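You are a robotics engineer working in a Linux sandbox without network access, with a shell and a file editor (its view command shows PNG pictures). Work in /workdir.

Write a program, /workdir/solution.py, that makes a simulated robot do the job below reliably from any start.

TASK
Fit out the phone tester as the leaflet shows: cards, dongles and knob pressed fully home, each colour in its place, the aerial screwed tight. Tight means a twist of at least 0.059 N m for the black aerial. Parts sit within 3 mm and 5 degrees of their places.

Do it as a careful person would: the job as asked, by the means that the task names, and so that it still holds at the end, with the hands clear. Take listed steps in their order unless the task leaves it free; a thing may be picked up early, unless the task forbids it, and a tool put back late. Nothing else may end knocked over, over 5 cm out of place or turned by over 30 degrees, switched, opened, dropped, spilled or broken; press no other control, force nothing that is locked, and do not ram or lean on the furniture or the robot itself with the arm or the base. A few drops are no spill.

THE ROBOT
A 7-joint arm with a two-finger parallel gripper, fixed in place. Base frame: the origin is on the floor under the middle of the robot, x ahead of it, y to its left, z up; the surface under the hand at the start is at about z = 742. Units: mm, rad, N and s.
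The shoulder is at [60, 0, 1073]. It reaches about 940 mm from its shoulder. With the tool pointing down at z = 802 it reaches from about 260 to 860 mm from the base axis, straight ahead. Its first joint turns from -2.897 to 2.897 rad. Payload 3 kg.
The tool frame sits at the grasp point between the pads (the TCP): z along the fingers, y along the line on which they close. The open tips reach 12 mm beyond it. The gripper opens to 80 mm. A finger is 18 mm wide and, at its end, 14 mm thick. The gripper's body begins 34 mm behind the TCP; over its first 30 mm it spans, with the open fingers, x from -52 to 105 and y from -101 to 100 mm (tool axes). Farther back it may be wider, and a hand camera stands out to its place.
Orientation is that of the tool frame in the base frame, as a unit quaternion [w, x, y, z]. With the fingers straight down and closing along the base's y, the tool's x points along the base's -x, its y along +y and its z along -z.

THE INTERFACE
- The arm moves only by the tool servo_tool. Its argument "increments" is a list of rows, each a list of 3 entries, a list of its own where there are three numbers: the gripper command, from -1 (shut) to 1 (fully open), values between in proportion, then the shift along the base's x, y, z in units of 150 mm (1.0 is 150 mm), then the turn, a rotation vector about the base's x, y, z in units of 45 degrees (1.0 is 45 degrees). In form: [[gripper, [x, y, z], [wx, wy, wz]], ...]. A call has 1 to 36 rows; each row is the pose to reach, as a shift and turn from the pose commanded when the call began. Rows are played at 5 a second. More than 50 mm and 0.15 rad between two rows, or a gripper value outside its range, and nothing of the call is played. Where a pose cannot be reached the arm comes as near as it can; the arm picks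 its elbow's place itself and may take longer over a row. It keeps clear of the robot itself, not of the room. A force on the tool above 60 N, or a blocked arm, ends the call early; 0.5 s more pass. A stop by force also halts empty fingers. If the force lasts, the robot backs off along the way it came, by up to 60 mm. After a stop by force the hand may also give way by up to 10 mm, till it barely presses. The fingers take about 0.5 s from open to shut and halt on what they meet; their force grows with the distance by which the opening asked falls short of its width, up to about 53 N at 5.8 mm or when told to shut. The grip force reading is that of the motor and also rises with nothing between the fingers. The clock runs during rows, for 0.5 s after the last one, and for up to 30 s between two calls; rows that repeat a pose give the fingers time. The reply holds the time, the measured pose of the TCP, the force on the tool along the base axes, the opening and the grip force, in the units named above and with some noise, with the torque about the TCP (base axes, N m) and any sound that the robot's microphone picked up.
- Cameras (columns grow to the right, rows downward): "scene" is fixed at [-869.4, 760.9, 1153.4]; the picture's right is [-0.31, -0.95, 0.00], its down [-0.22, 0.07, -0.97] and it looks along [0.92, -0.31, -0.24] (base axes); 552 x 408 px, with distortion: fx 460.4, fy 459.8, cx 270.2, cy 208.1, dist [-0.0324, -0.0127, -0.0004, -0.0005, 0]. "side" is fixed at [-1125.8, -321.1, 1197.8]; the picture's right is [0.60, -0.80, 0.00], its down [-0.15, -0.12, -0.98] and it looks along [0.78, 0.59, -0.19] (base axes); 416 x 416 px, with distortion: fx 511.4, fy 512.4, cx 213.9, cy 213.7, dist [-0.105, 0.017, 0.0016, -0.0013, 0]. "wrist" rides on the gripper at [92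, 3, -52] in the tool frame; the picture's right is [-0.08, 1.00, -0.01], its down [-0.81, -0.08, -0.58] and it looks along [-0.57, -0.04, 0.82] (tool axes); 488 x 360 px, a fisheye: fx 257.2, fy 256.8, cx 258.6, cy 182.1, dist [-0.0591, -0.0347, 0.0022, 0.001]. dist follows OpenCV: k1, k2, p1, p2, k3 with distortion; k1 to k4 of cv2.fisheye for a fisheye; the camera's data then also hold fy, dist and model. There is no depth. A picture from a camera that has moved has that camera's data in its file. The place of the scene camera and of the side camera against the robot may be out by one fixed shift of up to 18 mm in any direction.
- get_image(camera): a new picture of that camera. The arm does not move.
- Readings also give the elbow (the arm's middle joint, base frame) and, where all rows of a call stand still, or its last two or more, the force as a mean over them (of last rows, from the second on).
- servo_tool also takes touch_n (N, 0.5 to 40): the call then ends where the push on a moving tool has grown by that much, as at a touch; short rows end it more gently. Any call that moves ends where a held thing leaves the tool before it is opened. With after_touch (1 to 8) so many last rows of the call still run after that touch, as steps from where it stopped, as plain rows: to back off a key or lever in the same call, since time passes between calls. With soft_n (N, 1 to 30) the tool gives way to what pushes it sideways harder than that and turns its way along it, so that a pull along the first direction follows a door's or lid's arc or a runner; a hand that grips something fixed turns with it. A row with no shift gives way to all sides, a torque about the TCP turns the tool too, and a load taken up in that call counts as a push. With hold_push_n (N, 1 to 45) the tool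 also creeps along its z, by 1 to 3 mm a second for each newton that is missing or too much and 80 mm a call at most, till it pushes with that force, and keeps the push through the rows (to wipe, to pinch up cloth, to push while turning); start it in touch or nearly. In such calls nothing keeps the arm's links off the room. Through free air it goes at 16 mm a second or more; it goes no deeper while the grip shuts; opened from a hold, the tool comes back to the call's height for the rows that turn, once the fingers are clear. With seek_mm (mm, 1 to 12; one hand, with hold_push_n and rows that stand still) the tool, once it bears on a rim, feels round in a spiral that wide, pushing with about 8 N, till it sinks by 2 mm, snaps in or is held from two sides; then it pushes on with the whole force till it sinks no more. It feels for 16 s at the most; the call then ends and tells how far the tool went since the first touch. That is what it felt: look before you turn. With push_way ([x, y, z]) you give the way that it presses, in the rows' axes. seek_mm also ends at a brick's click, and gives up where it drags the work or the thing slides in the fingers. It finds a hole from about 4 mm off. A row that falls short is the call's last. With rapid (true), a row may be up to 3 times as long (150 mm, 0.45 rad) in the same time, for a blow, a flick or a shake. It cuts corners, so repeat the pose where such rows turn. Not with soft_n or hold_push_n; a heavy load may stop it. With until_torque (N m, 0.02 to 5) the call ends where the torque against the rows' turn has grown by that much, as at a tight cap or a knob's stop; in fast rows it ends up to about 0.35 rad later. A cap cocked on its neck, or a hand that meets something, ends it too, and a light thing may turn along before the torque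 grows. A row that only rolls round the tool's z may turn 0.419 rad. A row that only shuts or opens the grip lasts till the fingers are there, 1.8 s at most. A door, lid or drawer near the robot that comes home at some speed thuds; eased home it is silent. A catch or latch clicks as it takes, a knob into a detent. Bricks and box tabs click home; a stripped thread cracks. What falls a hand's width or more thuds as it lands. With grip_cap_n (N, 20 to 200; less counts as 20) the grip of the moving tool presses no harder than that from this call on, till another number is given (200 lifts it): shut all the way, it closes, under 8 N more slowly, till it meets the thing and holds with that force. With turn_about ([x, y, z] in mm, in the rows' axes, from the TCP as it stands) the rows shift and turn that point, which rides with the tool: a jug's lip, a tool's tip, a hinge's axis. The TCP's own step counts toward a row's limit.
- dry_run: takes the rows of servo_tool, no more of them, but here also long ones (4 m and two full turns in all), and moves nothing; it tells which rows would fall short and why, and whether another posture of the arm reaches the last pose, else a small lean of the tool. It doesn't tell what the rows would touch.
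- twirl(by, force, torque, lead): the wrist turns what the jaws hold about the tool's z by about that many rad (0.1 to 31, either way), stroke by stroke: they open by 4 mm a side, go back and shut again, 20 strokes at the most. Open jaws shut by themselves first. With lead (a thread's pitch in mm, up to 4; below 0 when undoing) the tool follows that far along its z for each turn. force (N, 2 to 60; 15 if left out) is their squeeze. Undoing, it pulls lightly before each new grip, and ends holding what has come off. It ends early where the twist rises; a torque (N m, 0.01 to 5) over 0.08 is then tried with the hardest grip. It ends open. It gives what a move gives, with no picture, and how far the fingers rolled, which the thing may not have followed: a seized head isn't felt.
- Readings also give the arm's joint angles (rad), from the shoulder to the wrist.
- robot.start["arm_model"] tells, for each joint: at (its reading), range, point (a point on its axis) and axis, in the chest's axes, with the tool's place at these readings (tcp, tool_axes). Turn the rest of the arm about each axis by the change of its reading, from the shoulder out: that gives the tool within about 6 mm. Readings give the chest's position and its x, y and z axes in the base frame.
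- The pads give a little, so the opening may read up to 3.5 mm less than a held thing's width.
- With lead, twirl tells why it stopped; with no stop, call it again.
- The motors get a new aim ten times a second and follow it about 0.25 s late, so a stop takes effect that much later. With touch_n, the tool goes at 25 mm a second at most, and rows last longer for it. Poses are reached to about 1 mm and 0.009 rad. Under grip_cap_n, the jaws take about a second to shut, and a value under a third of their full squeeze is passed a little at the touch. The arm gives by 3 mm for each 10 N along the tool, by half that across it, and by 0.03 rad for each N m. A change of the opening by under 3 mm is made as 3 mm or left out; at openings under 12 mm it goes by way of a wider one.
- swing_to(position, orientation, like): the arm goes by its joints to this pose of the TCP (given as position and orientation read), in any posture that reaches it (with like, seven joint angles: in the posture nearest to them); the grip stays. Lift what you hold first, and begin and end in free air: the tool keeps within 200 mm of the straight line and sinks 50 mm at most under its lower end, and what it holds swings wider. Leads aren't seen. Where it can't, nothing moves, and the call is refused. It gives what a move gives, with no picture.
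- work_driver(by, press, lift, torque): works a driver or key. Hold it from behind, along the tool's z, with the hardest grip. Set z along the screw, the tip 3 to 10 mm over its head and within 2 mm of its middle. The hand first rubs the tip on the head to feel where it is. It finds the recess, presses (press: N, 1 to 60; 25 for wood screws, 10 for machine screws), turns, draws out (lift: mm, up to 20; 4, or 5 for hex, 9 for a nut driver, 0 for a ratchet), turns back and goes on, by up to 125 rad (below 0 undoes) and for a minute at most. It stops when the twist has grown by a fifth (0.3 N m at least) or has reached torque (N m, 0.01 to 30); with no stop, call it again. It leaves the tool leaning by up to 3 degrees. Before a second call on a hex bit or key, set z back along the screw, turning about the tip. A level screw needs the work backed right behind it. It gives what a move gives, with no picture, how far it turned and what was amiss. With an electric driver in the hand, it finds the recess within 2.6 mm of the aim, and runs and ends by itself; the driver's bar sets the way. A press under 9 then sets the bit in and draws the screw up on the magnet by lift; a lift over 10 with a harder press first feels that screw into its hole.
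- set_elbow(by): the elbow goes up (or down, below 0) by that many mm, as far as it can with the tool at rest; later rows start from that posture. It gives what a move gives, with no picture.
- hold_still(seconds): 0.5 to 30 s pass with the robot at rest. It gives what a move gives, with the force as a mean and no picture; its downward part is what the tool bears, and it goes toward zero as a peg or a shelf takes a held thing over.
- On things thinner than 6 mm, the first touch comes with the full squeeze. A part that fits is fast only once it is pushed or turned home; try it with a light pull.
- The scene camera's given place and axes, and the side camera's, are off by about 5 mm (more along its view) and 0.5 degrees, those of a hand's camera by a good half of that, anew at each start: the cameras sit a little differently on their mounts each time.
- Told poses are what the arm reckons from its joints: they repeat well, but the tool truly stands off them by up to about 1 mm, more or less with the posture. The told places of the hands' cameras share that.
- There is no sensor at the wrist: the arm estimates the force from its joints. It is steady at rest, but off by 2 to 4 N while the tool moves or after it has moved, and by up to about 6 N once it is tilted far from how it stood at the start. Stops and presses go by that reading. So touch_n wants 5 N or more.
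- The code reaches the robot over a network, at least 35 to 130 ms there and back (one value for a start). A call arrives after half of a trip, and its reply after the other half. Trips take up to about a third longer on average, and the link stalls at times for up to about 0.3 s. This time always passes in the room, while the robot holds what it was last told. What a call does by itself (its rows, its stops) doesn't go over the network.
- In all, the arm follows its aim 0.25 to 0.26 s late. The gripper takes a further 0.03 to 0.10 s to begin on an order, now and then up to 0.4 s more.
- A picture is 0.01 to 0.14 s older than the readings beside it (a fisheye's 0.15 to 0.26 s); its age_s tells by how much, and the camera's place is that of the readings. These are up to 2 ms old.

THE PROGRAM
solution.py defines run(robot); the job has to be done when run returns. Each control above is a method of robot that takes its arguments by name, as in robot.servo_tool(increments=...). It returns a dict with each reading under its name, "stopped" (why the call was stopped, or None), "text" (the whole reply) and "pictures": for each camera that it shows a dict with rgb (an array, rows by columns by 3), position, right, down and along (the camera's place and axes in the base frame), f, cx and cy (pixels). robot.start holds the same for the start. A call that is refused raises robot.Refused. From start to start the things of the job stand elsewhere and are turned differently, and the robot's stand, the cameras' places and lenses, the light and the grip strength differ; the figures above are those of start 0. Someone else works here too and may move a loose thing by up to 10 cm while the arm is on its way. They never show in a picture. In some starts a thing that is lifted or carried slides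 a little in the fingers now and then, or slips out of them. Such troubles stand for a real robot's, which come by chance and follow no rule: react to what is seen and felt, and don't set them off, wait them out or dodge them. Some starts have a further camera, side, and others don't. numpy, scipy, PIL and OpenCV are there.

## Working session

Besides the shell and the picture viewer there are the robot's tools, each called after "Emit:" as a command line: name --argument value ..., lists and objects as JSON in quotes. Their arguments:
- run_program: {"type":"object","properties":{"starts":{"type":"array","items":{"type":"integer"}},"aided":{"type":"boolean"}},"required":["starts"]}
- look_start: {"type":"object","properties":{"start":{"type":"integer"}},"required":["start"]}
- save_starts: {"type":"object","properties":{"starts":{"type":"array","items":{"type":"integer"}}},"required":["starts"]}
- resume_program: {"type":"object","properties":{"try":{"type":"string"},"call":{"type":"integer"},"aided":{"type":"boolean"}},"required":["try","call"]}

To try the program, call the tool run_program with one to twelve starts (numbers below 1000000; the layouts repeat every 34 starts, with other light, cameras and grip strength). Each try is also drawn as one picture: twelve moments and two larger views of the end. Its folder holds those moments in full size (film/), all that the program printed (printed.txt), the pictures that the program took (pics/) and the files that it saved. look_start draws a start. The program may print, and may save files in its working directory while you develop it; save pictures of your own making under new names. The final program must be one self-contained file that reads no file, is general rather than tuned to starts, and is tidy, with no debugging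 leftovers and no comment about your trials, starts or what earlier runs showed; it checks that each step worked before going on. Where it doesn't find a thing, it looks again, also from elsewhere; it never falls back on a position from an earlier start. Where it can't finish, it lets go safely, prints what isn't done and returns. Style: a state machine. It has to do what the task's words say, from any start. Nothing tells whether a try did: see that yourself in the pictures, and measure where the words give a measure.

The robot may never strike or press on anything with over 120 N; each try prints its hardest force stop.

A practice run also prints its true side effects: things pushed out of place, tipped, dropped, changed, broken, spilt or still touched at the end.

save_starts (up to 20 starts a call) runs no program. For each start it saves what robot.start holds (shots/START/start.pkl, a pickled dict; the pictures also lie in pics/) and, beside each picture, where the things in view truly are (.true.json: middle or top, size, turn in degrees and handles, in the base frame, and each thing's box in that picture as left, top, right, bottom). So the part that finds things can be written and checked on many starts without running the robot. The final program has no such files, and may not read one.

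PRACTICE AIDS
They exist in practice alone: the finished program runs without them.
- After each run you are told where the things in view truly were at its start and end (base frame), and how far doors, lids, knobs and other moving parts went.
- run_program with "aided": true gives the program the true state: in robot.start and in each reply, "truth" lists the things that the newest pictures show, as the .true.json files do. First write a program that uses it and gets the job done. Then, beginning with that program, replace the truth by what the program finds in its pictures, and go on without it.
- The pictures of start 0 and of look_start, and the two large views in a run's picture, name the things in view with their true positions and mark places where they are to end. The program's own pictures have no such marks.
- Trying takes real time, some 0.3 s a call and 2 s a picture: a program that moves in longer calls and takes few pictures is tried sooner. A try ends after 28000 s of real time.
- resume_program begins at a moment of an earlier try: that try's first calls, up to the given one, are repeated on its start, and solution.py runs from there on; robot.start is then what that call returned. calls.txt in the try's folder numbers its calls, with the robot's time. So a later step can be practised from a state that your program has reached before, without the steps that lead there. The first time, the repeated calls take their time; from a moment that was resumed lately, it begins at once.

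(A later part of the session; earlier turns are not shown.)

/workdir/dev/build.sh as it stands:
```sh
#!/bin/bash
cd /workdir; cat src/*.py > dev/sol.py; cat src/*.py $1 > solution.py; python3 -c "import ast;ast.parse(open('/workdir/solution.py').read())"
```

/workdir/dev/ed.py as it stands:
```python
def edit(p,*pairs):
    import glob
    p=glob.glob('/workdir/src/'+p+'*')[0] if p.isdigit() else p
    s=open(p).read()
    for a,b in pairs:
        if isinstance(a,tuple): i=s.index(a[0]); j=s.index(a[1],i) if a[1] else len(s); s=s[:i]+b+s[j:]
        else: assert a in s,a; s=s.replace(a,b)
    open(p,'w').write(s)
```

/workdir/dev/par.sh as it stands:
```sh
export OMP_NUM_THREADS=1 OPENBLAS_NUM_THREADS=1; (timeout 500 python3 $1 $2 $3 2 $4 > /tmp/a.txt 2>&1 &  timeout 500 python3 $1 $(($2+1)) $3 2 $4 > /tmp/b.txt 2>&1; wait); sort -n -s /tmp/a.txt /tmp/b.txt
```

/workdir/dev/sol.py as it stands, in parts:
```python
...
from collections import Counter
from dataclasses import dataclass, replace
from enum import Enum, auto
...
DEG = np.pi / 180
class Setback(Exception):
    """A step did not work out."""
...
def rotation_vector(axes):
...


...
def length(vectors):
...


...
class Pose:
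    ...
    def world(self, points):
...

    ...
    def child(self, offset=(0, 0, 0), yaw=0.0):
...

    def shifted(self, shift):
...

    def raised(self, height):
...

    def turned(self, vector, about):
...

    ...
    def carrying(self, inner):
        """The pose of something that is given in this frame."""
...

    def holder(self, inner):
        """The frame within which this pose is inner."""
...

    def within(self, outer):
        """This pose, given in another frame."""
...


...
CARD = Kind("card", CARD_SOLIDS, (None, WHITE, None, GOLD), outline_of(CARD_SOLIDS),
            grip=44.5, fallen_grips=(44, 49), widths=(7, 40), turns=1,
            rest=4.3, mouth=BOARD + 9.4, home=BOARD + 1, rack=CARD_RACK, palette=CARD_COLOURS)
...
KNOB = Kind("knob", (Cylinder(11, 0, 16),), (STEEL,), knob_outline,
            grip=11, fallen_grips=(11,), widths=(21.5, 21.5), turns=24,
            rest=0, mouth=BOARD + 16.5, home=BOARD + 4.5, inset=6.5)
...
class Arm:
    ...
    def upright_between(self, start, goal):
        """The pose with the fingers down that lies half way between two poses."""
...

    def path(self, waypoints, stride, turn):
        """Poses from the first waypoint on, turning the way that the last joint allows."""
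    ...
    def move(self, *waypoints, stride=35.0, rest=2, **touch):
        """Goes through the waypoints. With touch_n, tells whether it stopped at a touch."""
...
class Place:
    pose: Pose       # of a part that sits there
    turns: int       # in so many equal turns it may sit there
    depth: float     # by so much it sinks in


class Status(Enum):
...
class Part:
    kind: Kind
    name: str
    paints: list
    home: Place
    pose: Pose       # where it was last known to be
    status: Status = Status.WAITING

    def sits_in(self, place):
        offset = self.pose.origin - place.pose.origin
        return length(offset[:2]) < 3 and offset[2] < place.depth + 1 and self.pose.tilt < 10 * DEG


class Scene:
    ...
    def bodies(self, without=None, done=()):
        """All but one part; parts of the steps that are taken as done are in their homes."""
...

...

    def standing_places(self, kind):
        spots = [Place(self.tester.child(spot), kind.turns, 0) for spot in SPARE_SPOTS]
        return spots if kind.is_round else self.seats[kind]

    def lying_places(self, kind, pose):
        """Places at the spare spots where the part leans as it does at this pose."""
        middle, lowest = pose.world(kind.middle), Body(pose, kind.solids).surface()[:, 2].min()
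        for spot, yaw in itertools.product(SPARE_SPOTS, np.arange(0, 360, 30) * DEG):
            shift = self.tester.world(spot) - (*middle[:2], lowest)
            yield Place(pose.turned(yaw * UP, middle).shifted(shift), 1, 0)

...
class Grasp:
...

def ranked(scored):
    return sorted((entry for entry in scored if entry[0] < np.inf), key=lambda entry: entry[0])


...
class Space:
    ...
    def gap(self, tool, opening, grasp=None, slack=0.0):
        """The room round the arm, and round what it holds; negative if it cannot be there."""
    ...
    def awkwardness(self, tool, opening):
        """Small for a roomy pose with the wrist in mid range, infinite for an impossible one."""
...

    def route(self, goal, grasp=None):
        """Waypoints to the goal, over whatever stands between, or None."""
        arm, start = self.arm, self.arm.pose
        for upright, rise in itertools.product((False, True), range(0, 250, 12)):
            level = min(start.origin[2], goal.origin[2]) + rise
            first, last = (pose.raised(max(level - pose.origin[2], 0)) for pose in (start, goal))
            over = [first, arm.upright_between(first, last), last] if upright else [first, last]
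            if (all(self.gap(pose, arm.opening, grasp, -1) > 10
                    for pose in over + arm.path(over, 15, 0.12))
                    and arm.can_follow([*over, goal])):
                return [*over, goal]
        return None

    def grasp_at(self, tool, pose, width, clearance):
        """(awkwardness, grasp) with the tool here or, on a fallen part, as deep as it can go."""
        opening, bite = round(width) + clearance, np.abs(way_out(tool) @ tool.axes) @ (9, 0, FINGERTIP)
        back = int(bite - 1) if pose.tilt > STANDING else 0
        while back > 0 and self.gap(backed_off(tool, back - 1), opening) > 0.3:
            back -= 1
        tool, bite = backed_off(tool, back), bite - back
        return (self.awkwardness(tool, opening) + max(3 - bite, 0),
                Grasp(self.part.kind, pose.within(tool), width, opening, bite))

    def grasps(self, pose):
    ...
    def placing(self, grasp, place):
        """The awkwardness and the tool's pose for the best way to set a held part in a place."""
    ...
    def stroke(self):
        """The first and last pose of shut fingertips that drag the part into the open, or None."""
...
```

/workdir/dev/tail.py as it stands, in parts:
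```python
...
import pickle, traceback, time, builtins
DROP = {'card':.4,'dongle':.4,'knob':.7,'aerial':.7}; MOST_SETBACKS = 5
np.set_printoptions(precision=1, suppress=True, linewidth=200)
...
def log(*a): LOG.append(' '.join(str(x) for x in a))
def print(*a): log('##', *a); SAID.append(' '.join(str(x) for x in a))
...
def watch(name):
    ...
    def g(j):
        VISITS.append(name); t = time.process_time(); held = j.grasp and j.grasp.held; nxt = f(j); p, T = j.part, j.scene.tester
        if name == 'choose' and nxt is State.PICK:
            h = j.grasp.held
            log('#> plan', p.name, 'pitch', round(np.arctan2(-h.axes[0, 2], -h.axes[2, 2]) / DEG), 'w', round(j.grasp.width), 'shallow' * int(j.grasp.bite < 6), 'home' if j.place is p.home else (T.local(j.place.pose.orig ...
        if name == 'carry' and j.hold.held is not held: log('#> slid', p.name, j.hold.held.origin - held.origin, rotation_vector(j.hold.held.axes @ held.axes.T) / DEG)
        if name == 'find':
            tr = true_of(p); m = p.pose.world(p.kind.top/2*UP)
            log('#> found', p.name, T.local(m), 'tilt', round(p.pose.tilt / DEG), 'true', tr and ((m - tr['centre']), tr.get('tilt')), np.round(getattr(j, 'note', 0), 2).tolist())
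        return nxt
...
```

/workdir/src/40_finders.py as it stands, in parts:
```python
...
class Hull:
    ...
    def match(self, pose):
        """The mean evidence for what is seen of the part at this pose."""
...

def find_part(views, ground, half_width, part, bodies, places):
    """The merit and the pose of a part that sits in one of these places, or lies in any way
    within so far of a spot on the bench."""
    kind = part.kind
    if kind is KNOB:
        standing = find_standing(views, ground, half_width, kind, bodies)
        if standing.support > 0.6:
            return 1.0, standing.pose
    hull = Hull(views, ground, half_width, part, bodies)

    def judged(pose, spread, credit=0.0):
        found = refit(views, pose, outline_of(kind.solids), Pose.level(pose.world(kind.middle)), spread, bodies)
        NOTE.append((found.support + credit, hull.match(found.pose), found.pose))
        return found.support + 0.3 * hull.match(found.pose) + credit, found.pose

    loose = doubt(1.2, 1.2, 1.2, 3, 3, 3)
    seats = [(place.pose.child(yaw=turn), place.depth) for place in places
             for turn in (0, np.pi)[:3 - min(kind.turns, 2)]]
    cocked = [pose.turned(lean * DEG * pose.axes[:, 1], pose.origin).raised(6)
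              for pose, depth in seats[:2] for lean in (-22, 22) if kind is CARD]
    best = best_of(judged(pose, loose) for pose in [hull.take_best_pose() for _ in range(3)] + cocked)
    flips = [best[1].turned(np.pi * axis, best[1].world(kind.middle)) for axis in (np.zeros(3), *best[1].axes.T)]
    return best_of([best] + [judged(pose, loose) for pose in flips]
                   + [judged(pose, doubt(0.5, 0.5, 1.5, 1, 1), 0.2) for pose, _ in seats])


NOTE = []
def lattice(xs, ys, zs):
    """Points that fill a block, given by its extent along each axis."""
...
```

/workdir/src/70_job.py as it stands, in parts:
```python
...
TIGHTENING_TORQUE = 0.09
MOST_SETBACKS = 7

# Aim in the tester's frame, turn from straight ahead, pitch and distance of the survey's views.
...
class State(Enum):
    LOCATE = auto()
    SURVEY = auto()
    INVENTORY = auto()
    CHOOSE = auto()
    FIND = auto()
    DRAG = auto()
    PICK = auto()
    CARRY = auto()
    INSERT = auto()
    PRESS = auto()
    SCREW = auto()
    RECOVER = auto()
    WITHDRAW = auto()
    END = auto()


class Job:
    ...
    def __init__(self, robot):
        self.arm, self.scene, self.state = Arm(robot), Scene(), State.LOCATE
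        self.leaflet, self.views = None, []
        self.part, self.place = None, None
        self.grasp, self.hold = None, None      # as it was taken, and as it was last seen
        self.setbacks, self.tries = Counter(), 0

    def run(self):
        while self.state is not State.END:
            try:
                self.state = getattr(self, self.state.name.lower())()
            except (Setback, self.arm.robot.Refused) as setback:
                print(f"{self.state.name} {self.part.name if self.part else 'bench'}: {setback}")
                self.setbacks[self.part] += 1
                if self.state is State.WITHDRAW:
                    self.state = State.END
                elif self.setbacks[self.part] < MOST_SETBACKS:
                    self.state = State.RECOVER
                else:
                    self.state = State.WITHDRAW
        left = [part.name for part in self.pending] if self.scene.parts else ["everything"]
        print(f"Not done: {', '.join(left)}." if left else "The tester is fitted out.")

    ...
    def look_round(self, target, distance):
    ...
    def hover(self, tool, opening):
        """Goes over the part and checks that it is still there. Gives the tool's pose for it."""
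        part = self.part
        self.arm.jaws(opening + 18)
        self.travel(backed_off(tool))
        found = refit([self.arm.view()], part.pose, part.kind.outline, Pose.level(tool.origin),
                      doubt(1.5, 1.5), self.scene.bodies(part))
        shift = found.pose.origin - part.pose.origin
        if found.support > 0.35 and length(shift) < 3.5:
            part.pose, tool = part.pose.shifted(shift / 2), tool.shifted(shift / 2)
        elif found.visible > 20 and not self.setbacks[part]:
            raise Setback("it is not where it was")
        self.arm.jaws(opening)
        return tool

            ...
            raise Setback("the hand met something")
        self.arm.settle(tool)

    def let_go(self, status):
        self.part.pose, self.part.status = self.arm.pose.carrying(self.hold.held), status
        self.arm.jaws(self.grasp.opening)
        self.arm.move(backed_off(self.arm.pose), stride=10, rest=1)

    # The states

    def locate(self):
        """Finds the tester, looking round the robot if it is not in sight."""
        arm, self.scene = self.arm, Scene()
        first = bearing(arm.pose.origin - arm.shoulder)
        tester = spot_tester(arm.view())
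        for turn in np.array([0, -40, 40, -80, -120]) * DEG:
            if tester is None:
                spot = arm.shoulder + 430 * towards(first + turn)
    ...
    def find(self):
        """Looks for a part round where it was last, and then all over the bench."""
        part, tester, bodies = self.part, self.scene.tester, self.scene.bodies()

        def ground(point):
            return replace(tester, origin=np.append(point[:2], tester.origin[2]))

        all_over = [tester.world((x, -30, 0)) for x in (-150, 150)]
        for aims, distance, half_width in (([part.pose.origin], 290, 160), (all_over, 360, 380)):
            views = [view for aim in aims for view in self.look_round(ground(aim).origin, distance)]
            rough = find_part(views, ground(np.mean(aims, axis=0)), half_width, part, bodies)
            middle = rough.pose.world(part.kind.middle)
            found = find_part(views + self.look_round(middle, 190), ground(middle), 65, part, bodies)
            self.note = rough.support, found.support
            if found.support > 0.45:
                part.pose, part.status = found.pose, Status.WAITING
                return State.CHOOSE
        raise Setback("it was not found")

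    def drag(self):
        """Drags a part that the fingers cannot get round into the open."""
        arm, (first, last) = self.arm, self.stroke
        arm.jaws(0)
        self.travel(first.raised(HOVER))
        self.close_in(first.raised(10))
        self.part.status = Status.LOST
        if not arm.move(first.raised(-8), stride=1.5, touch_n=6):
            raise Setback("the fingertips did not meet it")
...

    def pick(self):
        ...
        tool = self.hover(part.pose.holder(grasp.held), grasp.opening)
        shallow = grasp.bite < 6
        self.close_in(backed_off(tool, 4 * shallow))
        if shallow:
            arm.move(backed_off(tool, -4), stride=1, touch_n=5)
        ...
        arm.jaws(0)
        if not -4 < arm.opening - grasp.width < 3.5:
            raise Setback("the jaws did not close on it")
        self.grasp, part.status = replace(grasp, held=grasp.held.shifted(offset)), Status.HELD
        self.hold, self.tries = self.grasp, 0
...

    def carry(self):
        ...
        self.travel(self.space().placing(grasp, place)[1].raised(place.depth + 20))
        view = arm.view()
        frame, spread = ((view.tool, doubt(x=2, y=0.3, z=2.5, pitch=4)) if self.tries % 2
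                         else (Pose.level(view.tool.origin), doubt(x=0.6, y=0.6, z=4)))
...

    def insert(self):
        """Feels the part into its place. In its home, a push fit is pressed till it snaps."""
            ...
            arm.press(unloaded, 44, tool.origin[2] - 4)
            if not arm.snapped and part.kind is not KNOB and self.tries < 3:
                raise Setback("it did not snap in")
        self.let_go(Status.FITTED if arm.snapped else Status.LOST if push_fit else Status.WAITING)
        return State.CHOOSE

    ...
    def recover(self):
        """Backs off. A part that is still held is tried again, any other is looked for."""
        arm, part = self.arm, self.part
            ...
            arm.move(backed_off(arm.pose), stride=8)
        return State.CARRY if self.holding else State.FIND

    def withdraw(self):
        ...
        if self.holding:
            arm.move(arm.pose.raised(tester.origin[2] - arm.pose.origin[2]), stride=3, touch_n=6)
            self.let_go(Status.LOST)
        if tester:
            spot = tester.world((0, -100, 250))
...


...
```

```bash
cd /workdir/dev; cat > /tmp/e.py <<'E'
from ed import edit
edit('40',("        NOTE.append((found.support + credit, hull.match(found.pose), found.pose))\n",""),("NOTE = []\n",""),
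 ('''    seats = [(place.pose.child(yaw=turn), place.depth) for place in places
             for turn in (0, np.pi)[:3 - min(kind.turns, 2)]]
    cocked = [pose.turned(lean * DEG * pose.axes[:, 1], pose.origin).raised(6)
              for pose, depth in seats[:2] for lean in (-22, 22) if kind is CARD]
''','''    turns, leans = ((0, np.pi), (-22, 22)) if kind is CARD else ((0,), ())
    seated = [place.pose.child(yaw=turn) for place in (part.home, *seats) for turn in turns]
    cocked = [pose.turned(lean * DEG * pose.axes[:, 1], pose.origin).raised(6)
              for pose in seated[:2] for lean in leans]
'''),("for pose, _ in seats])","for pose in seated])"),("part, bodies, places):","part, bodies, seats):"),
 ('''a part that sits in one of these places, or lies in any way
    within so far of a spot on the bench.''','''a part that sits in its home or one of these seats, or lies in
    any way within so far of a spot on the bench.'''))
edit('00',("import dataclass, replace","import dataclass, field, replace"))
edit('60',('''    depth: float     # by so much it sinks in
''','''    depth: float     # by so much it sinks in
    steady: bool = True
'''),
('''    status: Status = Status.WAITING
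''','''    status: Status = Status.WAITING
    misgrips: list = field(default_factory=list)   # its poses in the tool at picks that failed
'''),
('''    def standing_places(self, kind):''','''    def free_seats(self, part):
        others = [other for other in self.parts if other is not part and other.status is Status.WAITING]
        return [seat for seat in self.seats[part.kind] if not any(other.sits_in(seat) for other in others)]

    def standing_places(self, kind):'''),
(".shifted(shift), 1, 0)",".shifted(shift), 1, 0, steady=False)"),
('''        return (self.awkwardness(tool, opening) + max(3 - bite, 0),
                Grasp(self.part.kind, pose.within(tool), width, opening, bite))
''','''        failures = sum(apart(pose.holder(held), tool) < 6 for held in self.part.misgrips)
        return (self.awkwardness(tool, opening) + max(3 - bite, 0) + 2 * failures ** 2,
                Grasp(self.part.kind, pose.within(tool), width, opening, bite))
'''),
('''def ranked(scored):''','''def apart(one, other):
    """How much two poses differ, with 2 degrees counting as a millimetre."""
    between = one.within(other)
    return length(between.origin) + length(rotation_vector(between.axes)) / (2 * DEG)


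def ranked(scored):'''),
(('''        arm, start = self.arm, self.arm.pose
        for upright, rise''','''    def grasp_at'''),'''        arm, start = self.arm, self.arm.pose

        def free_ways(upright):
            for level in min(start.origin[2], goal.origin[2]) + np.arange(0, 250, 12):
                first, last = (pose.raised(max(level - pose.origin[2], 0)) for pose in (start, goal))
                over = [first, arm.upright_between(first, last), last] if upright else [first, last]
                if all(self.gap(pose, arm.opening, grasp, -1) > 10
                       for pose in over + arm.path(over, 15, 0.12)):
                    yield [*over, goal]

        ways = (way for upright in (False, True) for way in itertools.islice(free_ways(upright), 0, 5, 4))
        return next(filter(arm.can_follow, ways), None)

'''))
edit('70',("MOST_SETBACKS = 7\n","MOST_SETBACKS, MOST_STEPS = 10, 90      # for each part\n"),
("    INSERT = auto()\n","    LAY = auto()\n    INSERT = auto()\n"),
(('''        self.part, self.place = None, None''','''        left = [part.name'''),'''        self.part, self.place, self.stroke = None, None, None
        self.grasp, self.hold = None, None      # as it was taken, and as it was last seen
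        self.steps, self.setbacks = Counter(), Counter()
        self.tries, self.just_found = 0, None

    def run(self):
        while self.state is not State.END:
            state = self.state
            try:
                self.state = getattr(self, state.name.lower())()
            except (Setback, self.arm.robot.Refused) as setback:
                print(f"{state.name} {self.part.name if self.part else 'bench'}: {setback}")
                self.setbacks[self.part] += 1
                self.state = State.RECOVER
            self.steps[self.part] += 1
            if state is State.WITHDRAW:
                self.state = State.END
            elif self.setbacks[self.part] >= MOST_SETBACKS or self.steps[self.part] >= MOST_STEPS:
                self.state = State.WITHDRAW
'''),
('''        elif found.visible > 20 and not self.setbacks[part]:
            raise Setback("it is not where it was")
''','''        elif found.visible > 20 and part is not self.just_found:
            raise Setback("it is not where it was")
        self.just_found = None
'''),
(('''        part, tester, bodies = self.part, self.scene.tester, self.scene.bodies()''','''    def drag(self)'''),'''        part, scene = self.part, self.scene

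        def ground(point):
            return replace(scene.tester, origin=np.append(point[:2], scene.tester.origin[2]))

        def best_pose(views, spot, half_width):
            return find_part(views, ground(spot), half_width, part, scene.bodies(), scene.free_seats(part))

        all_over = [scene.tester.world((x, -30, 0)) for x in (-150, 150)]
        for aims, distance, half_width in (([part.pose.origin], 290, 160), (all_over, 360, 380)):
            views = [view for aim in aims for view in self.look_round(ground(aim).origin, distance)]
            middle = best_pose(views, np.mean(aims, axis=0), half_width)[1].world(part.kind.middle)
            merit, pose = best_pose(views + self.look_round(middle, 190), middle, 65)
            self.note = merit
            if merit > 0.68 - 0.02 * self.setbacks[part]:
                part.pose, part.status, self.just_found = pose, Status.WAITING, part
                return State.CHOOSE
        raise Setback("it was not found")

'''),
('''        shallow = grasp.bite < 6
''','''        shallow = grasp.bite < 6
        part.misgrips.append(grasp.held)
'''),
('''        if not -4 < arm.opening - grasp.width < 3.5:
            raise Setback("the jaws did not close on it")
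''','''        if not (grasp.width - 4 if self.place.steady else 0.6) < arm.opening < grasp.width + 3.5:
            raise Setback("the jaws did not close on it")
        part.misgrips.pop()
'''),
('''        view = arm.view()
        frame, spread''','''        if not place.steady:
            return State.LAY
        view = arm.view()
        frame, spread'''),
('''    def insert(self):''','''    def lay(self):
        """Lays the part down in the open, to be taken anew."""
        self.put_down()
        return State.FIND

    def insert(self):'''),
('''            if not arm.snapped and part.kind is not KNOB and self.tries < 3:
                raise Setback("it did not snap in")
''','''            if not arm.snapped and abs((arm.pose.origin - tool.origin) @ place.pose.axes[:, 1]) > 3:
                raise Setback("it went down beside its place")
'''),
('''    # The states
''','''    def put_down(self):
        arm = self.arm
        arm.move(arm.pose.raised(self.scene.tester.origin[2] - arm.pose.origin[2]), stride=2, touch_n=6)
        self.let_go(Status.LOST)

    # The states
'''),
('''            arm.move(arm.pose.raised(tester.origin[2] - arm.pose.origin[2]), stride=3, touch_n=6)
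            self.let_go(Status.LOST)
''','''            self.put_down()
'''),
('''        return State.CARRY if self.holding else State.FIND
''','''        if self.holding and self.tries >= 3:
            space = self.space()
            self.place = min(self.scene.lying_places(part.kind, arm.pose.carrying(self.grasp.held)),
                             key=lambda place: space.placing(self.grasp, place)[0])
        return State.CARRY if self.holding else State.FIND
'''),
('''A part that is still held is tried again, any other is looked for."""''','''A part that is still held is tried again or laid down, any other is looked for."""'''))
E
python3 -c "import sys; sys.path.insert(0,'.'); exec(open('/tmp/e.py').read())"; ./build.sh dev/tail.py; grep -n "opening < 1" ../src/70_job.py; grep -h "slipped\|left the tool" ../runs/02[01]*/log.txt | cut -c1-220 | grep -v "^##" | head -30
```

```text
361:        if self.holding and arm.opening < 1:
364:        if not self.holding or arm.opening < 1:
188 CARRY orange dongle servo  t 352.2 [147.9  -5.4  93.4] foot[117.9  26.6  27.7] F [ 0.5 -1.6  0.3] w 0.0 q7 -1.78/-1.85 el -18 stopped in row 4: the held thing left the tool 
119 CARRY yellow dongle servo  t 236.8 [-77.8 -33.6 101.3] foot[-0.  -0.5 29.5] F [-0.3  0.3 -1.3] w 0.0 q7 -0.29/-0.22 el 22 the held thing left the tool 
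291 CARRY knob servo  t 578.0 [-198.4 -187.5  112.6] foot[-274.  -156.8   63.6] F [ 1.2  0.  -1.8] w 0.0 q7 -0.67/-0.80 el -33 the held thing left the tool 
350 CARRY aerial servo  t 663.0 [ 51.8 -41.9 158.4] foot[-22.8 -79.5  56.9] F [-0.3 -0.9 -2. ] w 0.0 q7 -1.14/-1.29 el -45 stopped in row 7: the held thing left the tool {'heard': 'thud'}
35 CARRY blue card servo  t 80.4 [-133.2  -25.2   90.8] foot[-166.7  -56.7   15.7] F [ 0.7 -0.1  1.3] w 0.0 q7 -1.25/-1.36 el -28 the held thing left the tool 
194 CARRY yellow dongle servo  t 380.0 [ 95.8  24.  134.6] foot[211.7  73.4  82.9] F [-0.  -0.8  0.8] w 0.0 q7 0.86/1.18 el 38 the held thing left the tool 
349 CARRY knob servo  t 653.2 [ 84.4 -44.4  80.9] foot[  7.6 -13.   30.3] F [0.4 0.1 0.2] w 0.0 q7 -1.82/-1.92 el -26 the held thing left the tool 
35 CARRY blue card servo  t 81.2 [-23.    0.5  95.8] foot[-55.1 -29.7  23.9] F [ 0.8  0.1 -0.1] w 0.0 q7 0.14/0.30 el 42 the held thing left the tool 
69 CARRY black card servo  t 150.7 [-143.6   43.7  108.1] foot[-140.5   13.4   36.5] F [-0.  -0.9  0.4] w 0.0 q7 -1.07/-1.18 el -29 the held thing left the tool 
102 CARRY green card servo  t 209.8 [-170.8    7.5   87.2] foot[-94.4 -22.7  15.5] F [ 0.3 -0.6  0.7] w 0.0 q7 -0.36/-0.45 el -25 the held thing left the tool 
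464 CARRY aerial servo  t 1083.8 [ 67.4   6.5 127.4] foot[ -7.2 -29.3  27.2] F [ 0.9 -0.   0.4] w 0.0 q7 -0.87/-0.78 el 22 the held thing left the tool 
38 CARRY blue card servo  t 86.8 [30.5 28.8 96. ] foot[ 0.1  0.5 28. ] F [-0.6  0.5 -0.4] w 0.0 q7 -0.36/-0.39 el -8 the held thing left the tool 
71 CARRY black card servo  t 163.6 [-112.4   38.6   87.9] foot[-108.7    9.5   19.4] F [ 0.1 -0.1  0.3] w 5.9 q7 0.64/0.72 el 23 the held thing left the tool 
257 CARRY purple dongle servo  t 639.0 [ 80.3 -35.4  92.3] foot[49.6 -3.1 25.3] F [ 0.8  0.3 -1.3] w 0.0 q7 -1.06/-1.01 el 16 stopped in row 10: the held thing left the tool 
335 CARRY knob servo  t 779.7 [ 28.2  -1.9 111.9] foot[-42.3  26.7  65.4] F [-0.1  0.3 -0.6] w 0.0 q7 -1.55/-1.51 el 11 the held thing left the tool 
481 CARRY aerial servo  t 1075.8 [ 38.4 -98.2 152.7] foot[ -32.2 -132.4   56.9] F [ 0.   0.3 -0.8] w 0.0 q7 -0.79/-0.74 el 12 the held thing left the tool 
85 CARRY red card servo  t 166.6 [-177.9  -83.8   90.1] foot[-134.6 -116.4   12.7] F [-0.8  0.7  1.7] w 0.0 q7 -1.52/-1.60 el -20 the held thing left the tool 
168 PICK yellow dongle servo  t 308.8 [178.9  54.8  88.7] foot[261.3  91.6  12.4] F [-1.6 -0.1 -1.6] w 0.0 q7 1.89/1.96 el 28 stopped in row 6: the held thing left the tool 
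228 CARRY purple dongle servo  t 421.8 [ 49.5 -40.1 103.3] foot[93.  -3.3 27.2] F [-0.3  1.1  0.7] w 0.0 q7 -1.04/-1.13 el -24 the held thing left the tool 
261 CARRY white dongle servo  t 482.1 [ 73.5 -60.7  98.1] foot[ 77.9 -24.2  22.9] F [0.1 1.5 0. ] w 0.0 q7 -1.04/-1.18 el -37 the held thing left the tool 
293 CARRY orange dongle servo  t 540.2 [168.4   1.8 101.5] foot[133.4  38.9  25.6] F [-0.5  0.9  2.3] w 0.0 q7 -1.89/-1.97 el -19 the held thing left the tool 
598 CARRY knob servo  t 1190.9 [ 79.9 -32.1  83.9] foot[-0.   0.4 32.7] F [ 0.3  1.1 -0.5] w 0.0 q7 -2.06/-2.09 el -6 the held thing left the tool 
61 CARRY black card servo  t 127.0 [-3.6 29.4 99.1] foot[ 0.5 -0.1 28.7] F [ 0.4  0.9 -0.4] w 0.0 q7 -2.80/-2.97 el -47 the held thing left the tool 
121 CARRY red card servo  t 239.8 [-139.5  -48.6   88. ] foot[-99.5 -78.3  17.6] F [ 1.3  1.2 -1.1] w 0.0 q7 -0.67/-0.64 el 8 the held thing left the tool 
414 CARRY orange dongle servo  t 842.3 [-39.2 -33.5  98.9] foot[ 0.2 -0.2 29.6] F [ 1.9  0.9 -0.5] w 0.0 q7 0.04/0.24 el 52 the held thing left the tool 
449 CARRY white dongle servo  t 907.5 [165.2 -82.5  84.8] foot[169.2 -49.3  15.5] F [ 2.1  0.7 -0.1] w 0.0 q7 -1.27/-1.54 el -63 the held thing left the tool 
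595 CARRY knob servo  t 1190.3 [-30.5  49.2 112.6] foot[-103.4   78.3   64.9] F [1.1 0.5 0.4] w 0.0 q7 0.64/0.53 el -33 the held thing left the tool 
743 CARRY aerial servo  t 1475.9 [ 73.1  35.3 128.1] foot[ 0.7 -0.1 29.1] F [0.1 0.1 0.2] w 0.0 q7 -1.30/-1.25 el 12 the held thing left the tool 
794 PICK aerial servo  t 1572.7 [ 77.1  33.9 138.5] foot[ 4.2 -0.9 39.8] F [1.1 0.4 1.5] w 0.0 q7 -0.75/-0.82 el -21 stopped in row 6: the held thing left the tool 
96 CARRY red card servo  t 190.5 [-53.4  20.3 100.4] foot[-12.9 -10.   27.1] F [ 0.1 -0.2 -0.3] w 0.0 q7 -0.44/-0.46 el -4 the held thing left the tool 
```

```bash
cd /workdir/dev; time bash par.sh cases.py 0 30
```

```text
0 3 dongle [140  18   5] 143 (91, 7) 706 w47,b3 :-93E>lie :-68E 18
1 0 dongle [-52 -17  34] 72 (91, 87) 672 w14,b1 :91E>lie :-70E 13
2 1 card [-127  -52    3] 6 (86, 1) 641 w48,b2 :-86E>lie :38E>rest 48
3 1 dongle [318  84   7] 5 (93, 30) 958 FAIL   4
4 1 knob [ 105 -112   12] 1 (86, 28) 674 :-60 3
5 1 aerial [ -56 -132    6] 146 (91, 35) 577 w11,b5 :-91E>lie :55 16
6 2 card [30 22 39] 5 (110, 2) 728 w51,b5 :-113E>lie :38E>rest 36
7 2 dongle [128 -23   6] -15 (90, 1) 736 w22,b3 :-75E>lie :48E 22
8 2 knob [ 9 11 39] -34 (127, 14) 723 w25,b4 :-131>lie :-55 16
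9 2 aerial [  19 -112    7] 49 (91, 55) 582 w10,b2 :106E>lie :-90 15
10 4 card [-131  -60    3] -98 (85, 2) 638 w58,b3 :79E>lie :42E>rest 25
11 4 dongle [ 13 -81   5] -177 (91, 8) 555 :drag w49,b4 :92E>lie :-68E 40
12 4 aerial [134 -63   6] 44 (91, 75) 542 :-65 2
13 5 card [-74   7  38] 19 (103, 4) 591 w61,b4 :-130E>lie :-60E 30
14 5 dongle [ -91 -116    5] 119 (91, 2) 463 w52,b3 yellow dongle:-115E>lie yellow dongle:-68E w49,b4 :92E>lie :-68E 34
15 5 dongle [137 -19   5] 66 (92, 4) 651 w50,b4 :-94E>lie :-70E 20
16 5 aerial [133   8   8] 65 (96, 33) 657 w15,b3 :81E>lie :70 21
17 9 card [-191  -42   34] 179 (47, 47) 607 :22 5
18 9 dongle [  60 -123    4] 104 (89, 2) 615 w42,b3 :74E>lie :-68E 17
19 9 dongle [116 -94   5] -64 (90, 13) 699 w49,b4 :-89E>lie :40E 19
20 9 aerial [  30 -155   43] -104 (27, 21) 603 7
21 9 aerial [  68 -141    6] -71 (91, 56) 644 :-63 1
22 13 card [-187    3   33] 1 (49, 49) 735 w39,b4 blue card:-107E>lie blue card:-75E w39,b11 black card:118E>lie black card:45E :-25 47
23 13 card [-38   9  37] -15 (107, 0) 638 w39,b4 :-107E>lie :-72E>rest w39,b11 black card:118E>lie black card:45E 37
24 13 card [-122   56   15] -179 (123, 10) 696 w38,b11 :123E>lie :45E 18
25 13 aerial [ 49 -21  32] 77 (92, 38) 516 FAIL   14
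26 22 card [-156  -81   27] 73 (83, 0) 552 :-52E 2
27 22 dongle [124 -51   5] -121 (92, 7) 752 :drag w55,b4 :-96E>lie :-78E 42
28 22 dongle [  81 -121    5] -99 (91, 0) 660 w53,b4 :-92E>lie :-60E 19
29 22 dongle [139 -23  18] 152 (116, 28) 761 w24,b5 :105E>lie :40E 27
real	5m14.195s
user	10m15.067s
sys	0m0.343s
```

```bash
cd /workdir/dev; sed -i "s/np.round(getattr(j, 'note', 0), 2).tolist()/[round(float(getattr(j, 'note', 0)), 2)]/; s/MOST_SETBACKS = 5/MOST_SETBACKS = 5; MOST_STEPS = 45/" tail.py
python3 - <<'E'
from ed import edit
edit('/workdir/dev/tail.py',("        if name == 'carry' and","        if name == 'choose' and nxt is State.DRAG: log('#> drag', p.name, (j.stroke[1].origin - j.stroke[0].origin) @ T.axes)\n        if name == 'carry' and"),
("'knob':.7","'knob':.5"))
E
./build.sh dev/tail.py
```

```text
(no output)
```

Emit:
run_program --starts '[6,10,11,12,14,15]' --aided true

```text
start 6: the simulator could not run this start; take another

start 10: the simulator could not run this start; take another

start 11: the simulator could not run this start; take another

start 12: the simulator could not run this start; take another

start 14: the simulator could not run this start; take another

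start 15: the simulator could not run this start; take another
```

```bash
cd /workdir; ls runs | tail -8; df -h /workdir /tmp | cat; free -m; ps aux --sort=-%cpu | head -5 | cut -c1-150; du -sh runs shots
```

```text
021_start1
021_start13
021_start2
021_start22
021_start4
021_start5
021_start9
022_start1
Filesystem      Size  Used Avail Use% Mounted on
/dev/vda        252G  3.2G   79G   4% /
/dev/vda        252G  3.2G   79G   4% /
               total        used        free      shared  buff/cache   available
Mem:            3984         361        3555          13         295        3622
Swap:              0           0           0
USER       PID %CPU %MEM    VSZ   RSS TTY      STAT START   TIME COMMAND
root      2507  0.3  0.0      0     0 ?        I    16:49   1:00 [kdamond.0]
root         1  0.3  0.3  66500 14392 ?        S<Ll 15:25   1:13 /process_api --firecracker-init --addr 0.0.0.0:2024 --max-ws-buffer-size 32768 --bloc
643        446  0.0  0.0   7676  1132 ?        Sl   15:25   0:09 line_io_tools/binary_backend --uid 1000 --gid 1000 --startup-timeout 60 --env {"AWS_C
1.7G	runs
93M	shots
```

Emit:
run_program --starts '[16,17,18,19,21,25]' --aided true

```text
start 16: the program ran to its end; ended at 2217 s after 1533 calls; force stops 0; side effects: none; picture: runs/024_start16/film.png
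truly, at the start (base frame, mm): green test card middle [459.0, 507.0, 765.0], turned 53.0 degrees; red test card middle [405.0, 436.0, 765.0], turned 53.0 degrees; black test card middle [486.0, 543.0, 765.0], turned -127.0 degrees; blue test card middle [433.0, 472.0, 765.0], turned 53.0 degrees; yellow dongle middle [728.0, 249.0, 768.0], turned 53.0 degrees; purple dongle middle [755.0, 285.0, 768.0], turned -127.0 degrees; white dongle middle [782.0, 321.0, 768.0], turned 53.0 degrees; orange dongle middle [701.0, 213.0, 768.0], turned -127.0 degrees; black aerial middle [553.0, 258.0, 780.0], turned -37.0 degrees; silver knob middle [516.0, 238.0, 745.0], turned 62.0 degrees
truly, at the end (base frame, mm): green test card middle [567.0, 459.0, 788.0], turned -37.0 degrees; red test card middle [517.0, 509.0, 752.0], turned 139.0 degrees; black test card middle [624.0, 416.0, 788.0], turned -37.0 degrees; blue test card middle [652.0, 395.0, 788.0], turned -37.0 degrees; yellow dongle middle [530.0, 409.0, 788.0], turned -37.0 degrees; purple dongle middle [559.0, 388.0, 789.0], turned -37.0 degrees; white dongle middle [509.0, 326.0, 746.0], turned 114.0 degrees; orange dongle middle [615.0, 346.0, 788.0], turned 143.0 degrees; black aerial middle [688.0, 376.0, 807.0], turned 50.0 degrees; silver knob middle [650.0, 324.0, 775.0], turned 20.0 degrees; tester leaflet middle [797.0, 596.0, 880.0], turned -55.0 degrees; duster middle [878.0, 165.0, 759.0], its own corners [[910.0, 154.0, 738.0], [906.0, 248.0, 739.0], [940.0, 206.0, 759.0], [838.0, 68.0, 738.0]], 19% lying open
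10 setbacks; ['white dongle'] ['The tester is fitted out.']

start 17: the program ran to its end; ended at 1703 s after 767 calls; force stops 0; side effects: none; picture: runs/024_start17/film.png
truly, at the start (base frame, mm): green test card middle [64.0, 557.0, 769.0], turned -88.0 degrees; red test card middle [61.0, 643.0, 769.0], turned 92.0 degrees; black test card middle [65.0, 513.0, 769.0], turned -88.0 degrees; blue test card middle [62.0, 600.0, 769.0], turned -88.0 degrees; yellow dongle middle [434.0, 567.0, 772.0], turned 92.0 degrees; purple dongle middle [431.0, 654.0, 772.0], turned 92.0 degrees; white dongle middle [435.0, 524.0, 772.0], turned 92.0 degrees; orange dongle middle [432.0, 611.0, 772.0], turned 92.0 degrees; black aerial middle [284.0, 461.0, 784.0], turned 5.0 degrees; silver knob middle [429.0, 453.0, 750.0], turned 67.0 degrees
truly, at the end (base frame, mm): green test card middle [180.0, 630.0, 791.0], turned 2.0 degrees; red test card middle [214.0, 631.0, 791.0], turned 2.0 degrees; black test card middle [248.0, 632.0, 791.0], turned 2.0 degrees; blue test card middle [282.0, 633.0, 792.0], turned 2.0 degrees; yellow dongle middle [181.0, 569.0, 791.0], turned 2.0 degrees; purple dongle middle [215.0, 571.0, 791.0], turned -178.0 degrees; white dongle middle [217.0, 492.0, 747.0], turned -132.0 degrees; orange dongle middle [284.0, 572.0, 792.0], turned 2.0 degrees; black aerial middle [321.0, 640.0, 810.0], turned 9.0 degrees; silver knob middle [323.0, 577.0, 778.0], turned 163.0 degrees; tester leaflet middle [250.0, 874.0, 883.0], turned -17.0 degrees; duster middle [603.0, 595.0, 763.0], its own corners [[636.0, 607.0, 743.0], [573.0, 677.0, 744.0], [626.0, 666.0, 763.0], [633.0, 494.0, 743.0]], 19% lying open
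6 setbacks; ['white dongle'] ['The tester is fitted out.']

start 18: the program ran to its end; ended at 1478 s after 605 calls; force stops 0; side effects: none; picture: runs/024_start18/film.png
truly, at the start (base frame, mm): green test card middle [102.0, 715.0, 779.0], turned 95.0 degrees; red test card middle [106.0, 667.0, 779.0], turned 95.0 degrees; black test card middle [113.0, 573.0, 779.0], turned -85.0 degrees; blue test card middle [109.0, 621.0, 779.0], turned 95.0 degrees; yellow dongle middle [475.0, 697.0, 782.0], turned 95.0 degrees; orange dongle middle [471.0, 744.0, 782.0], turned 95.0 degrees; white dongle middle [482.0, 602.0, 782.0], turned 95.0 degrees; purple dongle middle [478.0, 650.0, 782.0], turned 95.0 degrees; black aerial middle [341.0, 542.0, 795.0], turned 5.0 degrees; silver knob middle [404.0, 528.0, 758.0], turned -151.0 degrees
truly, at the end (base frame, mm): green test card middle [215.0, 704.0, 803.0], turned 5.0 degrees; red test card middle [252.0, 707.0, 804.0], turned 5.0 degrees; black test card middle [289.0, 710.0, 804.0], turned 5.0 degrees; blue test card middle [302.0, 652.0, 789.0], turned -175.0 degrees; yellow dongle middle [220.0, 638.0, 803.0], turned 4.0 degrees; orange dongle middle [257.0, 640.0, 803.0], turned -176.0 degrees; white dongle middle [482.0, 602.0, 782.0], turned 95.0 degrees; purple dongle middle [478.0, 650.0, 782.0], turned 95.0 degrees; black aerial middle [369.0, 722.0, 823.0], turned 11.0 degrees; silver knob middle [374.0, 654.0, 789.0], turned -1.0 degrees; tester leaflet middle [336.0, 910.0, 893.0], turned 1.0 degrees; duster middle [646.0, 688.0, 771.0], its own corners [[678.0, 701.0, 751.0], [612.0, 768.0, 751.0], [666.0, 760.0, 771.0], [681.0, 588.0, 751.0]], 19% lying open
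23 setbacks; ['blue card', 'white dongle', 'purple dongle'] ['The tester is fitted out.']

start 19: the program ran to its end; ended at 3043 s after 1247 calls; force stops 0; side effects: none; picture: runs/024_start19/film.png
truly, at the start (base frame, mm): green test card middle [49.0, 567.0, 775.0], turned 95.0 degrees; red test card middle [53.0, 521.0, 775.0], turned 95.0 degrees; black test card middle [42.0, 656.0, 775.0], turned -85.0 degrees; blue test card middle [45.0, 612.0, 775.0], turned 95.0 degrees; yellow dongle middle [418.0, 596.0, 778.0], turned 95.0 degrees; orange dongle middle [414.0, 641.0, 778.0], turned 95.0 degrees; white dongle middle [422.0, 551.0, 778.0], turned 95.0 degrees; purple dongle middle [411.0, 686.0, 778.0], turned 95.0 degrees; black aerial middle [281.0, 487.0, 790.0], turned 5.0 degrees; silver knob middle [19.0, 757.0, 755.0], turned 54.0 degrees; tester leaflet middle [267.0, 853.0, 887.0], turned 0.0 degrees
truly, at the end (base frame, mm): green test card middle [158.0, 648.0, 798.0], turned 5.0 degrees; red test card middle [194.0, 650.0, 798.0], turned 5.0 degrees; black test card middle [229.0, 653.0, 798.0], turned 5.0 degrees; blue test card middle [192.0, 718.0, 750.0], turned -8.0 degrees; yellow dongle middle [163.0, 584.0, 798.0], turned 5.0 degrees; orange dongle middle [199.0, 587.0, 798.0], turned 5.0 degrees; white dongle middle [234.0, 591.0, 798.0], turned 5.0 degrees; purple dongle middle [269.0, 593.0, 798.0], turned 5.0 degrees; black aerial middle [393.0, 566.0, 753.0], turned -176.0 degrees; silver knob middle [349.0, 521.0, 758.0], turned 93.0 degrees; tester leaflet middle [267.0, 853.0, 887.0], turned 0.0 degrees; duster middle [586.0, 634.0, 768.0], its own corners [[618.0, 647.0, 748.0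], [551.0, 714.0, 749.0], [605.0, 706.0, 768.0], [621.0, 535.0, 748.0]], 19% lying open
11 setbacks; ['blue card', 'knob', 'aerial'] ['The tester is fitted out.']

start 21: the program ran to its end; ended at 1803 s after 804 calls; force stops 0; side effects: none; picture: runs/024_start21/film.png
truly, at the start (base frame, mm): green test card middle [627.0, -62.0, 757.0], turned 13.0 degrees; red test card middle [544.0, -82.0, 757.0], turned 13.0 degrees; black test card middle [669.0, -52.0, 757.0], turned -167.0 degrees; blue test card middle [585.0, -72.0, 757.0], turned 13.0 degrees; yellow dongle middle [628.0, -442.0, 759.0], turned 13.0 degrees; orange dongle middle [712.0, -422.0, 759.0], turned 13.0 degrees; white dongle middle [754.0, -413.0, 759.0], turned -167.0 degrees; purple dongle middle [670.0, -432.0, 759.0], turned -167.0 degrees; black aerial middle [541.0, -314.0, 771.0], turned -77.0 degrees; silver knob middle [706.0, -469.0, 738.0], turned -42.0 degrees
truly, at the end (base frame, mm): green test card middle [681.0, -172.0, 778.0], turned -77.0 degrees; red test card middle [688.0, -204.0, 778.0], turned -77.0 degrees; black test card middle [696.0, -237.0, 778.0], turned -77.0 degrees; blue test card middle [704.0, -270.0, 778.0], turned -77.0 degrees; yellow dongle middle [621.0, -185.0, 779.0], turned 104.0 degrees; orange dongle middle [630.0, -218.0, 778.0], turned 103.0 degrees; white dongle middle [638.0, -251.0, 778.0], turned -77.0 degrees; purple dongle middle [645.0, -284.0, 778.0], turned -76.0 degrees; black aerial middle [718.0, -307.0, 797.0], turned 24.0 degrees; silver knob middle [552.0, -166.0, 740.0], turned -12.0 degrees; tester leaflet middle [961.0, -251.0, 873.0], turned -66.0 degrees; duster middle [731.0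, -593.0, 751.0], its own corners [[749.0, -623.0, 731.0], [806.0, -547.0, 731.0], [806.0, -601.0, 751.0], [639.0, -643.0, 731.0]], 19% lying open
11 setbacks; ['knob'] ['The tester is fitted out.']

start 25: the program ran to its end; ended at 219 s after 95 calls; force stops 0; side effects: none; picture: runs/024_start25/film.png
truly, at the start (base frame, mm): green test card middle [132.0, 580.0, 771.0], turned 90.0 degrees; red test card middle [132.0, 534.0, 771.0], turned 90.0 degrees; black test card middle [133.0, 626.0, 771.0], turned -90.0 degrees; blue test card middle [132.0, 489.0, 771.0], turned 90.0 degrees; yellow dongle middle [502.0, 578.0, 773.0], turned 90.0 degrees; orange dongle middle [502.0, 486.0, 773.0], turned -90.0 degrees; white dongle middle [503.0, 624.0, 773.0], turned 90.0 degrees; purple dongle middle [502.0, 532.0, 773.0], turned -90.0 degrees; black aerial middle [356.0, 436.0, 786.0], turned 0.0 degrees; silver knob middle [444.0, 476.0, 750.0], turned 154.0 degrees
truly, at the end (base frame, mm): green test card middle [132.0, 580.0, 771.0], turned 90.0 degrees; red test card middle [132.0, 534.0, 771.0], turned 90.0 degrees; black test card middle [133.0, 626.0, 771.0], turned -90.0 degrees; blue test card middle [284.0, 459.0, 745.0], turned 6.0 degrees; yellow dongle middle [502.0, 578.0, 773.0], turned 90.0 degrees; orange dongle middle [502.0, 486.0, 773.0], turned -90.0 degrees; white dongle middle [503.0, 624.0, 773.0], turned 90.0 degrees; purple dongle middle [502.0, 532.0, 773.0], turned -90.0 degrees; black aerial middle [356.0, 436.0, 786.0], turned 0.0 degrees; silver knob middle [444.0, 476.0, 750.0], turned 154.0 degrees; tester leaflet middle [330.0, 844.0, 868.0], turned -5.0 degrees; duster middle [673.0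, 555.0, 763.0], its own corners [[706.0, 566.0, 743.0], [645.0, 638.0, 743.0], [698.0, 625.0, 763.0], [699.0, 453.0, 743.0]], 19% lying open
State.FIND blue card Edges(*(np.vstack(column) for column in columns))
TypeError: Edges.__init__() missing 4 required positional arguments: 'points', 'along', 'outward', and 'tone'

0 setbacks;  ['CARRY blue card: it slipped out of the fingers']
```

```bash
cd /workdir; python3 dev/story.py '024*'; grep -A25 Traceback runs/024_start25/log.txt | grep File | tail -6
```

```text
024_start16
   green ca p0w7 DROP @-60,29,54t40 p-20w39 FI:notfound @-83,30,55t14 p3w7
   purple d p0w18 DROP @111,13,7t76 drag @117,33,5t84 drag @121,39,5t91 p93w50s>lie @-39,-119,4t89 p87w50s>lie @-38,-118,4t89(ERR2 s1.28) p43w18s>rest p0w18 PI:noway FI:the arm fell short @184,-44,30t0 p0w18
   white do p0w9 PI:slip @184,49,30t0(ERR2 s1.36) p0w9 DROP @222,57,16t107 p-107w11>lie @96,-117,10t112 p-129w42>lie LA:slip @-43,-108,9t102 p-102w8s>lie @-44,-115,9t96 p-113w48>lie @-43,-117,9t101 p-128w48>lie PI:nogrip @-36,-150,8t101 p-111w47>lie @-31,-121,9t94(ERR2 s0.78) p-90w48>lie @-44,-115,9t101 p-111w44>lie
024_start17
   red card p0w7 DROP @-201,49,28t1 p0w7
   green ca p0w7 DROP @-166,-98,19t134 p-135w43>lie @-34,-121,2t86 p86w44s>lie @-37,-113,2t85 p-58w38s>rest slid p0w7 slid
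   purple d p0w17 DROP @123,23,24t1 p0w9
   white do p0w9 DROP @93,-126,4t83 p-65w48s>lie @-40,-117,5t80 p-56w49s>lie @-40,-116,5t81 p0w48s>lie @-40,-116,5t83 p-64w49s>lie @-40,-116,6t83 p0w48s>lie @-40,-116,5t84(ERR2 s0.87) p-68w48s>lie @-36,-115,5t80(ERR2 s0.87) p-56w49s>lie @-41,-115,5t80 p-54w49s>lie @-41,-116,4t80(ERR2 s0.87)
   knob p0w20 DROP @155,-134,8t0 p0w20
024_start18
   bench LO:the arm was stopped in row 5: the arm wa
   blue car p0w7 DROP @4,-26,38t87 p-86w56s>lie PI:1.0499999999999998 is not a number from  @3,-26,38t86 p-86w56s>lie PI:1.0499999999999998 is not a number from  @3,-26,38t86 p-86w56s>lie PI:1.0499999999999998 is not a number from  @4,-26,38t88 p-73w57s>lie PI:1.0750000000000002 is not a number from  WI:1.0750000000000002 is not a number from 
   red card p0w7 DROP @-126,64,2t86 p86w45s>lie @-113,-161,3t85 p38w41s
   green ca p0w7 DROP @-138,102,3t85 p-85w48s>lie @-41,-116,2t85 p45w41s
   white do CH:noroom @174,-88,30t0 CH:noroom*
   purple d CH:noroom @174,-42,30t1(ERR2 s1.2) CH:noroom @173,-42,30t1 CH:noroom* @174,-42,30t1(ERR2 s1.16) CH:noroom
   aerial p0w9 DROP @68,5,64t0 p0w9
024_start19
   blue car p0w7 DROP @-48,97,2t85 drag @-28,96,2t85 drag @-8,96,2t85 drag @-29,96,2t85 drag @-10,97,2t85 drag @-31,96,2t85 drag @-11,96,2t85 drag @8,96,2t84 drag @-13,96,2t85 drag @7,95,2t85 drag @-14,95,2t85 drag @4,94,2t85 drag @-16,94,2t85 drag @-36,99,2t85 drag
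   orange d p0w9 DROP @183,3,30t0 p0w9
   knob p-10w21 DROP FI:notfound* @-19,7,36t82 p-82w25s>lie FI:notfound*
   aerial p0w8 DROP @154,-69,6t91 drag @155,-70,6t92 drag @155,-71,5t92 drag @155,-71,5t92 drag @155,-71,5t92 drag @155,-71,6t91 drag @155,-71,5t92 drag @155,-71,5t92 drag @155,-71,5t92 drag @155,-71,6t92 drag @155,-71,5t92 drag @155,-71,6t92 drag @155,-71,6t92 drag @155,-71,6t92 drag
024_start21
   black ca p0w7 DROP @-2,10,37t107 p107w37s>lie @-38,-119,3t86 p-68w38s
   red card p0w7 DROP @-138,-37,3t85 p84w50s>lie @-38,-116,2t85 p-85w38s>lie @-40,-121,3t86 p-72w38s
   green ca p0w7 DROP @-180,25,27t85 p-68w38s
   purple d p0w8 DROP @191,-45,30t1 p0w8
   knob p5w20 DROP FI:notfound* @275,-1,10t103(ERR2 s0.62) p-131w24>lie @-42,-129,11t90 p-90w25>lie @103,-120,8t100(ERR3 s0.61) p-104w25>lie @-42,-120,7t94(ERR3 s0.67) p-63w20 PI:nogrip
   aerial p0w8 DROP @37,-148,43t0 p0w8
024_start25
   blue car p0w7 DROP @-44,-16,38t108 p108w39s>lie
   CRASH !
  File "solution.py", line 1682, in best_pose
  File "solution.py", line 908, in find_part
  File "solution.py", line 697, in best_of
  File "solution.py", line 908, in <genexpr>
  File "solution.py", line 900, in judged
  File "solution.py", line 627, in refit
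```

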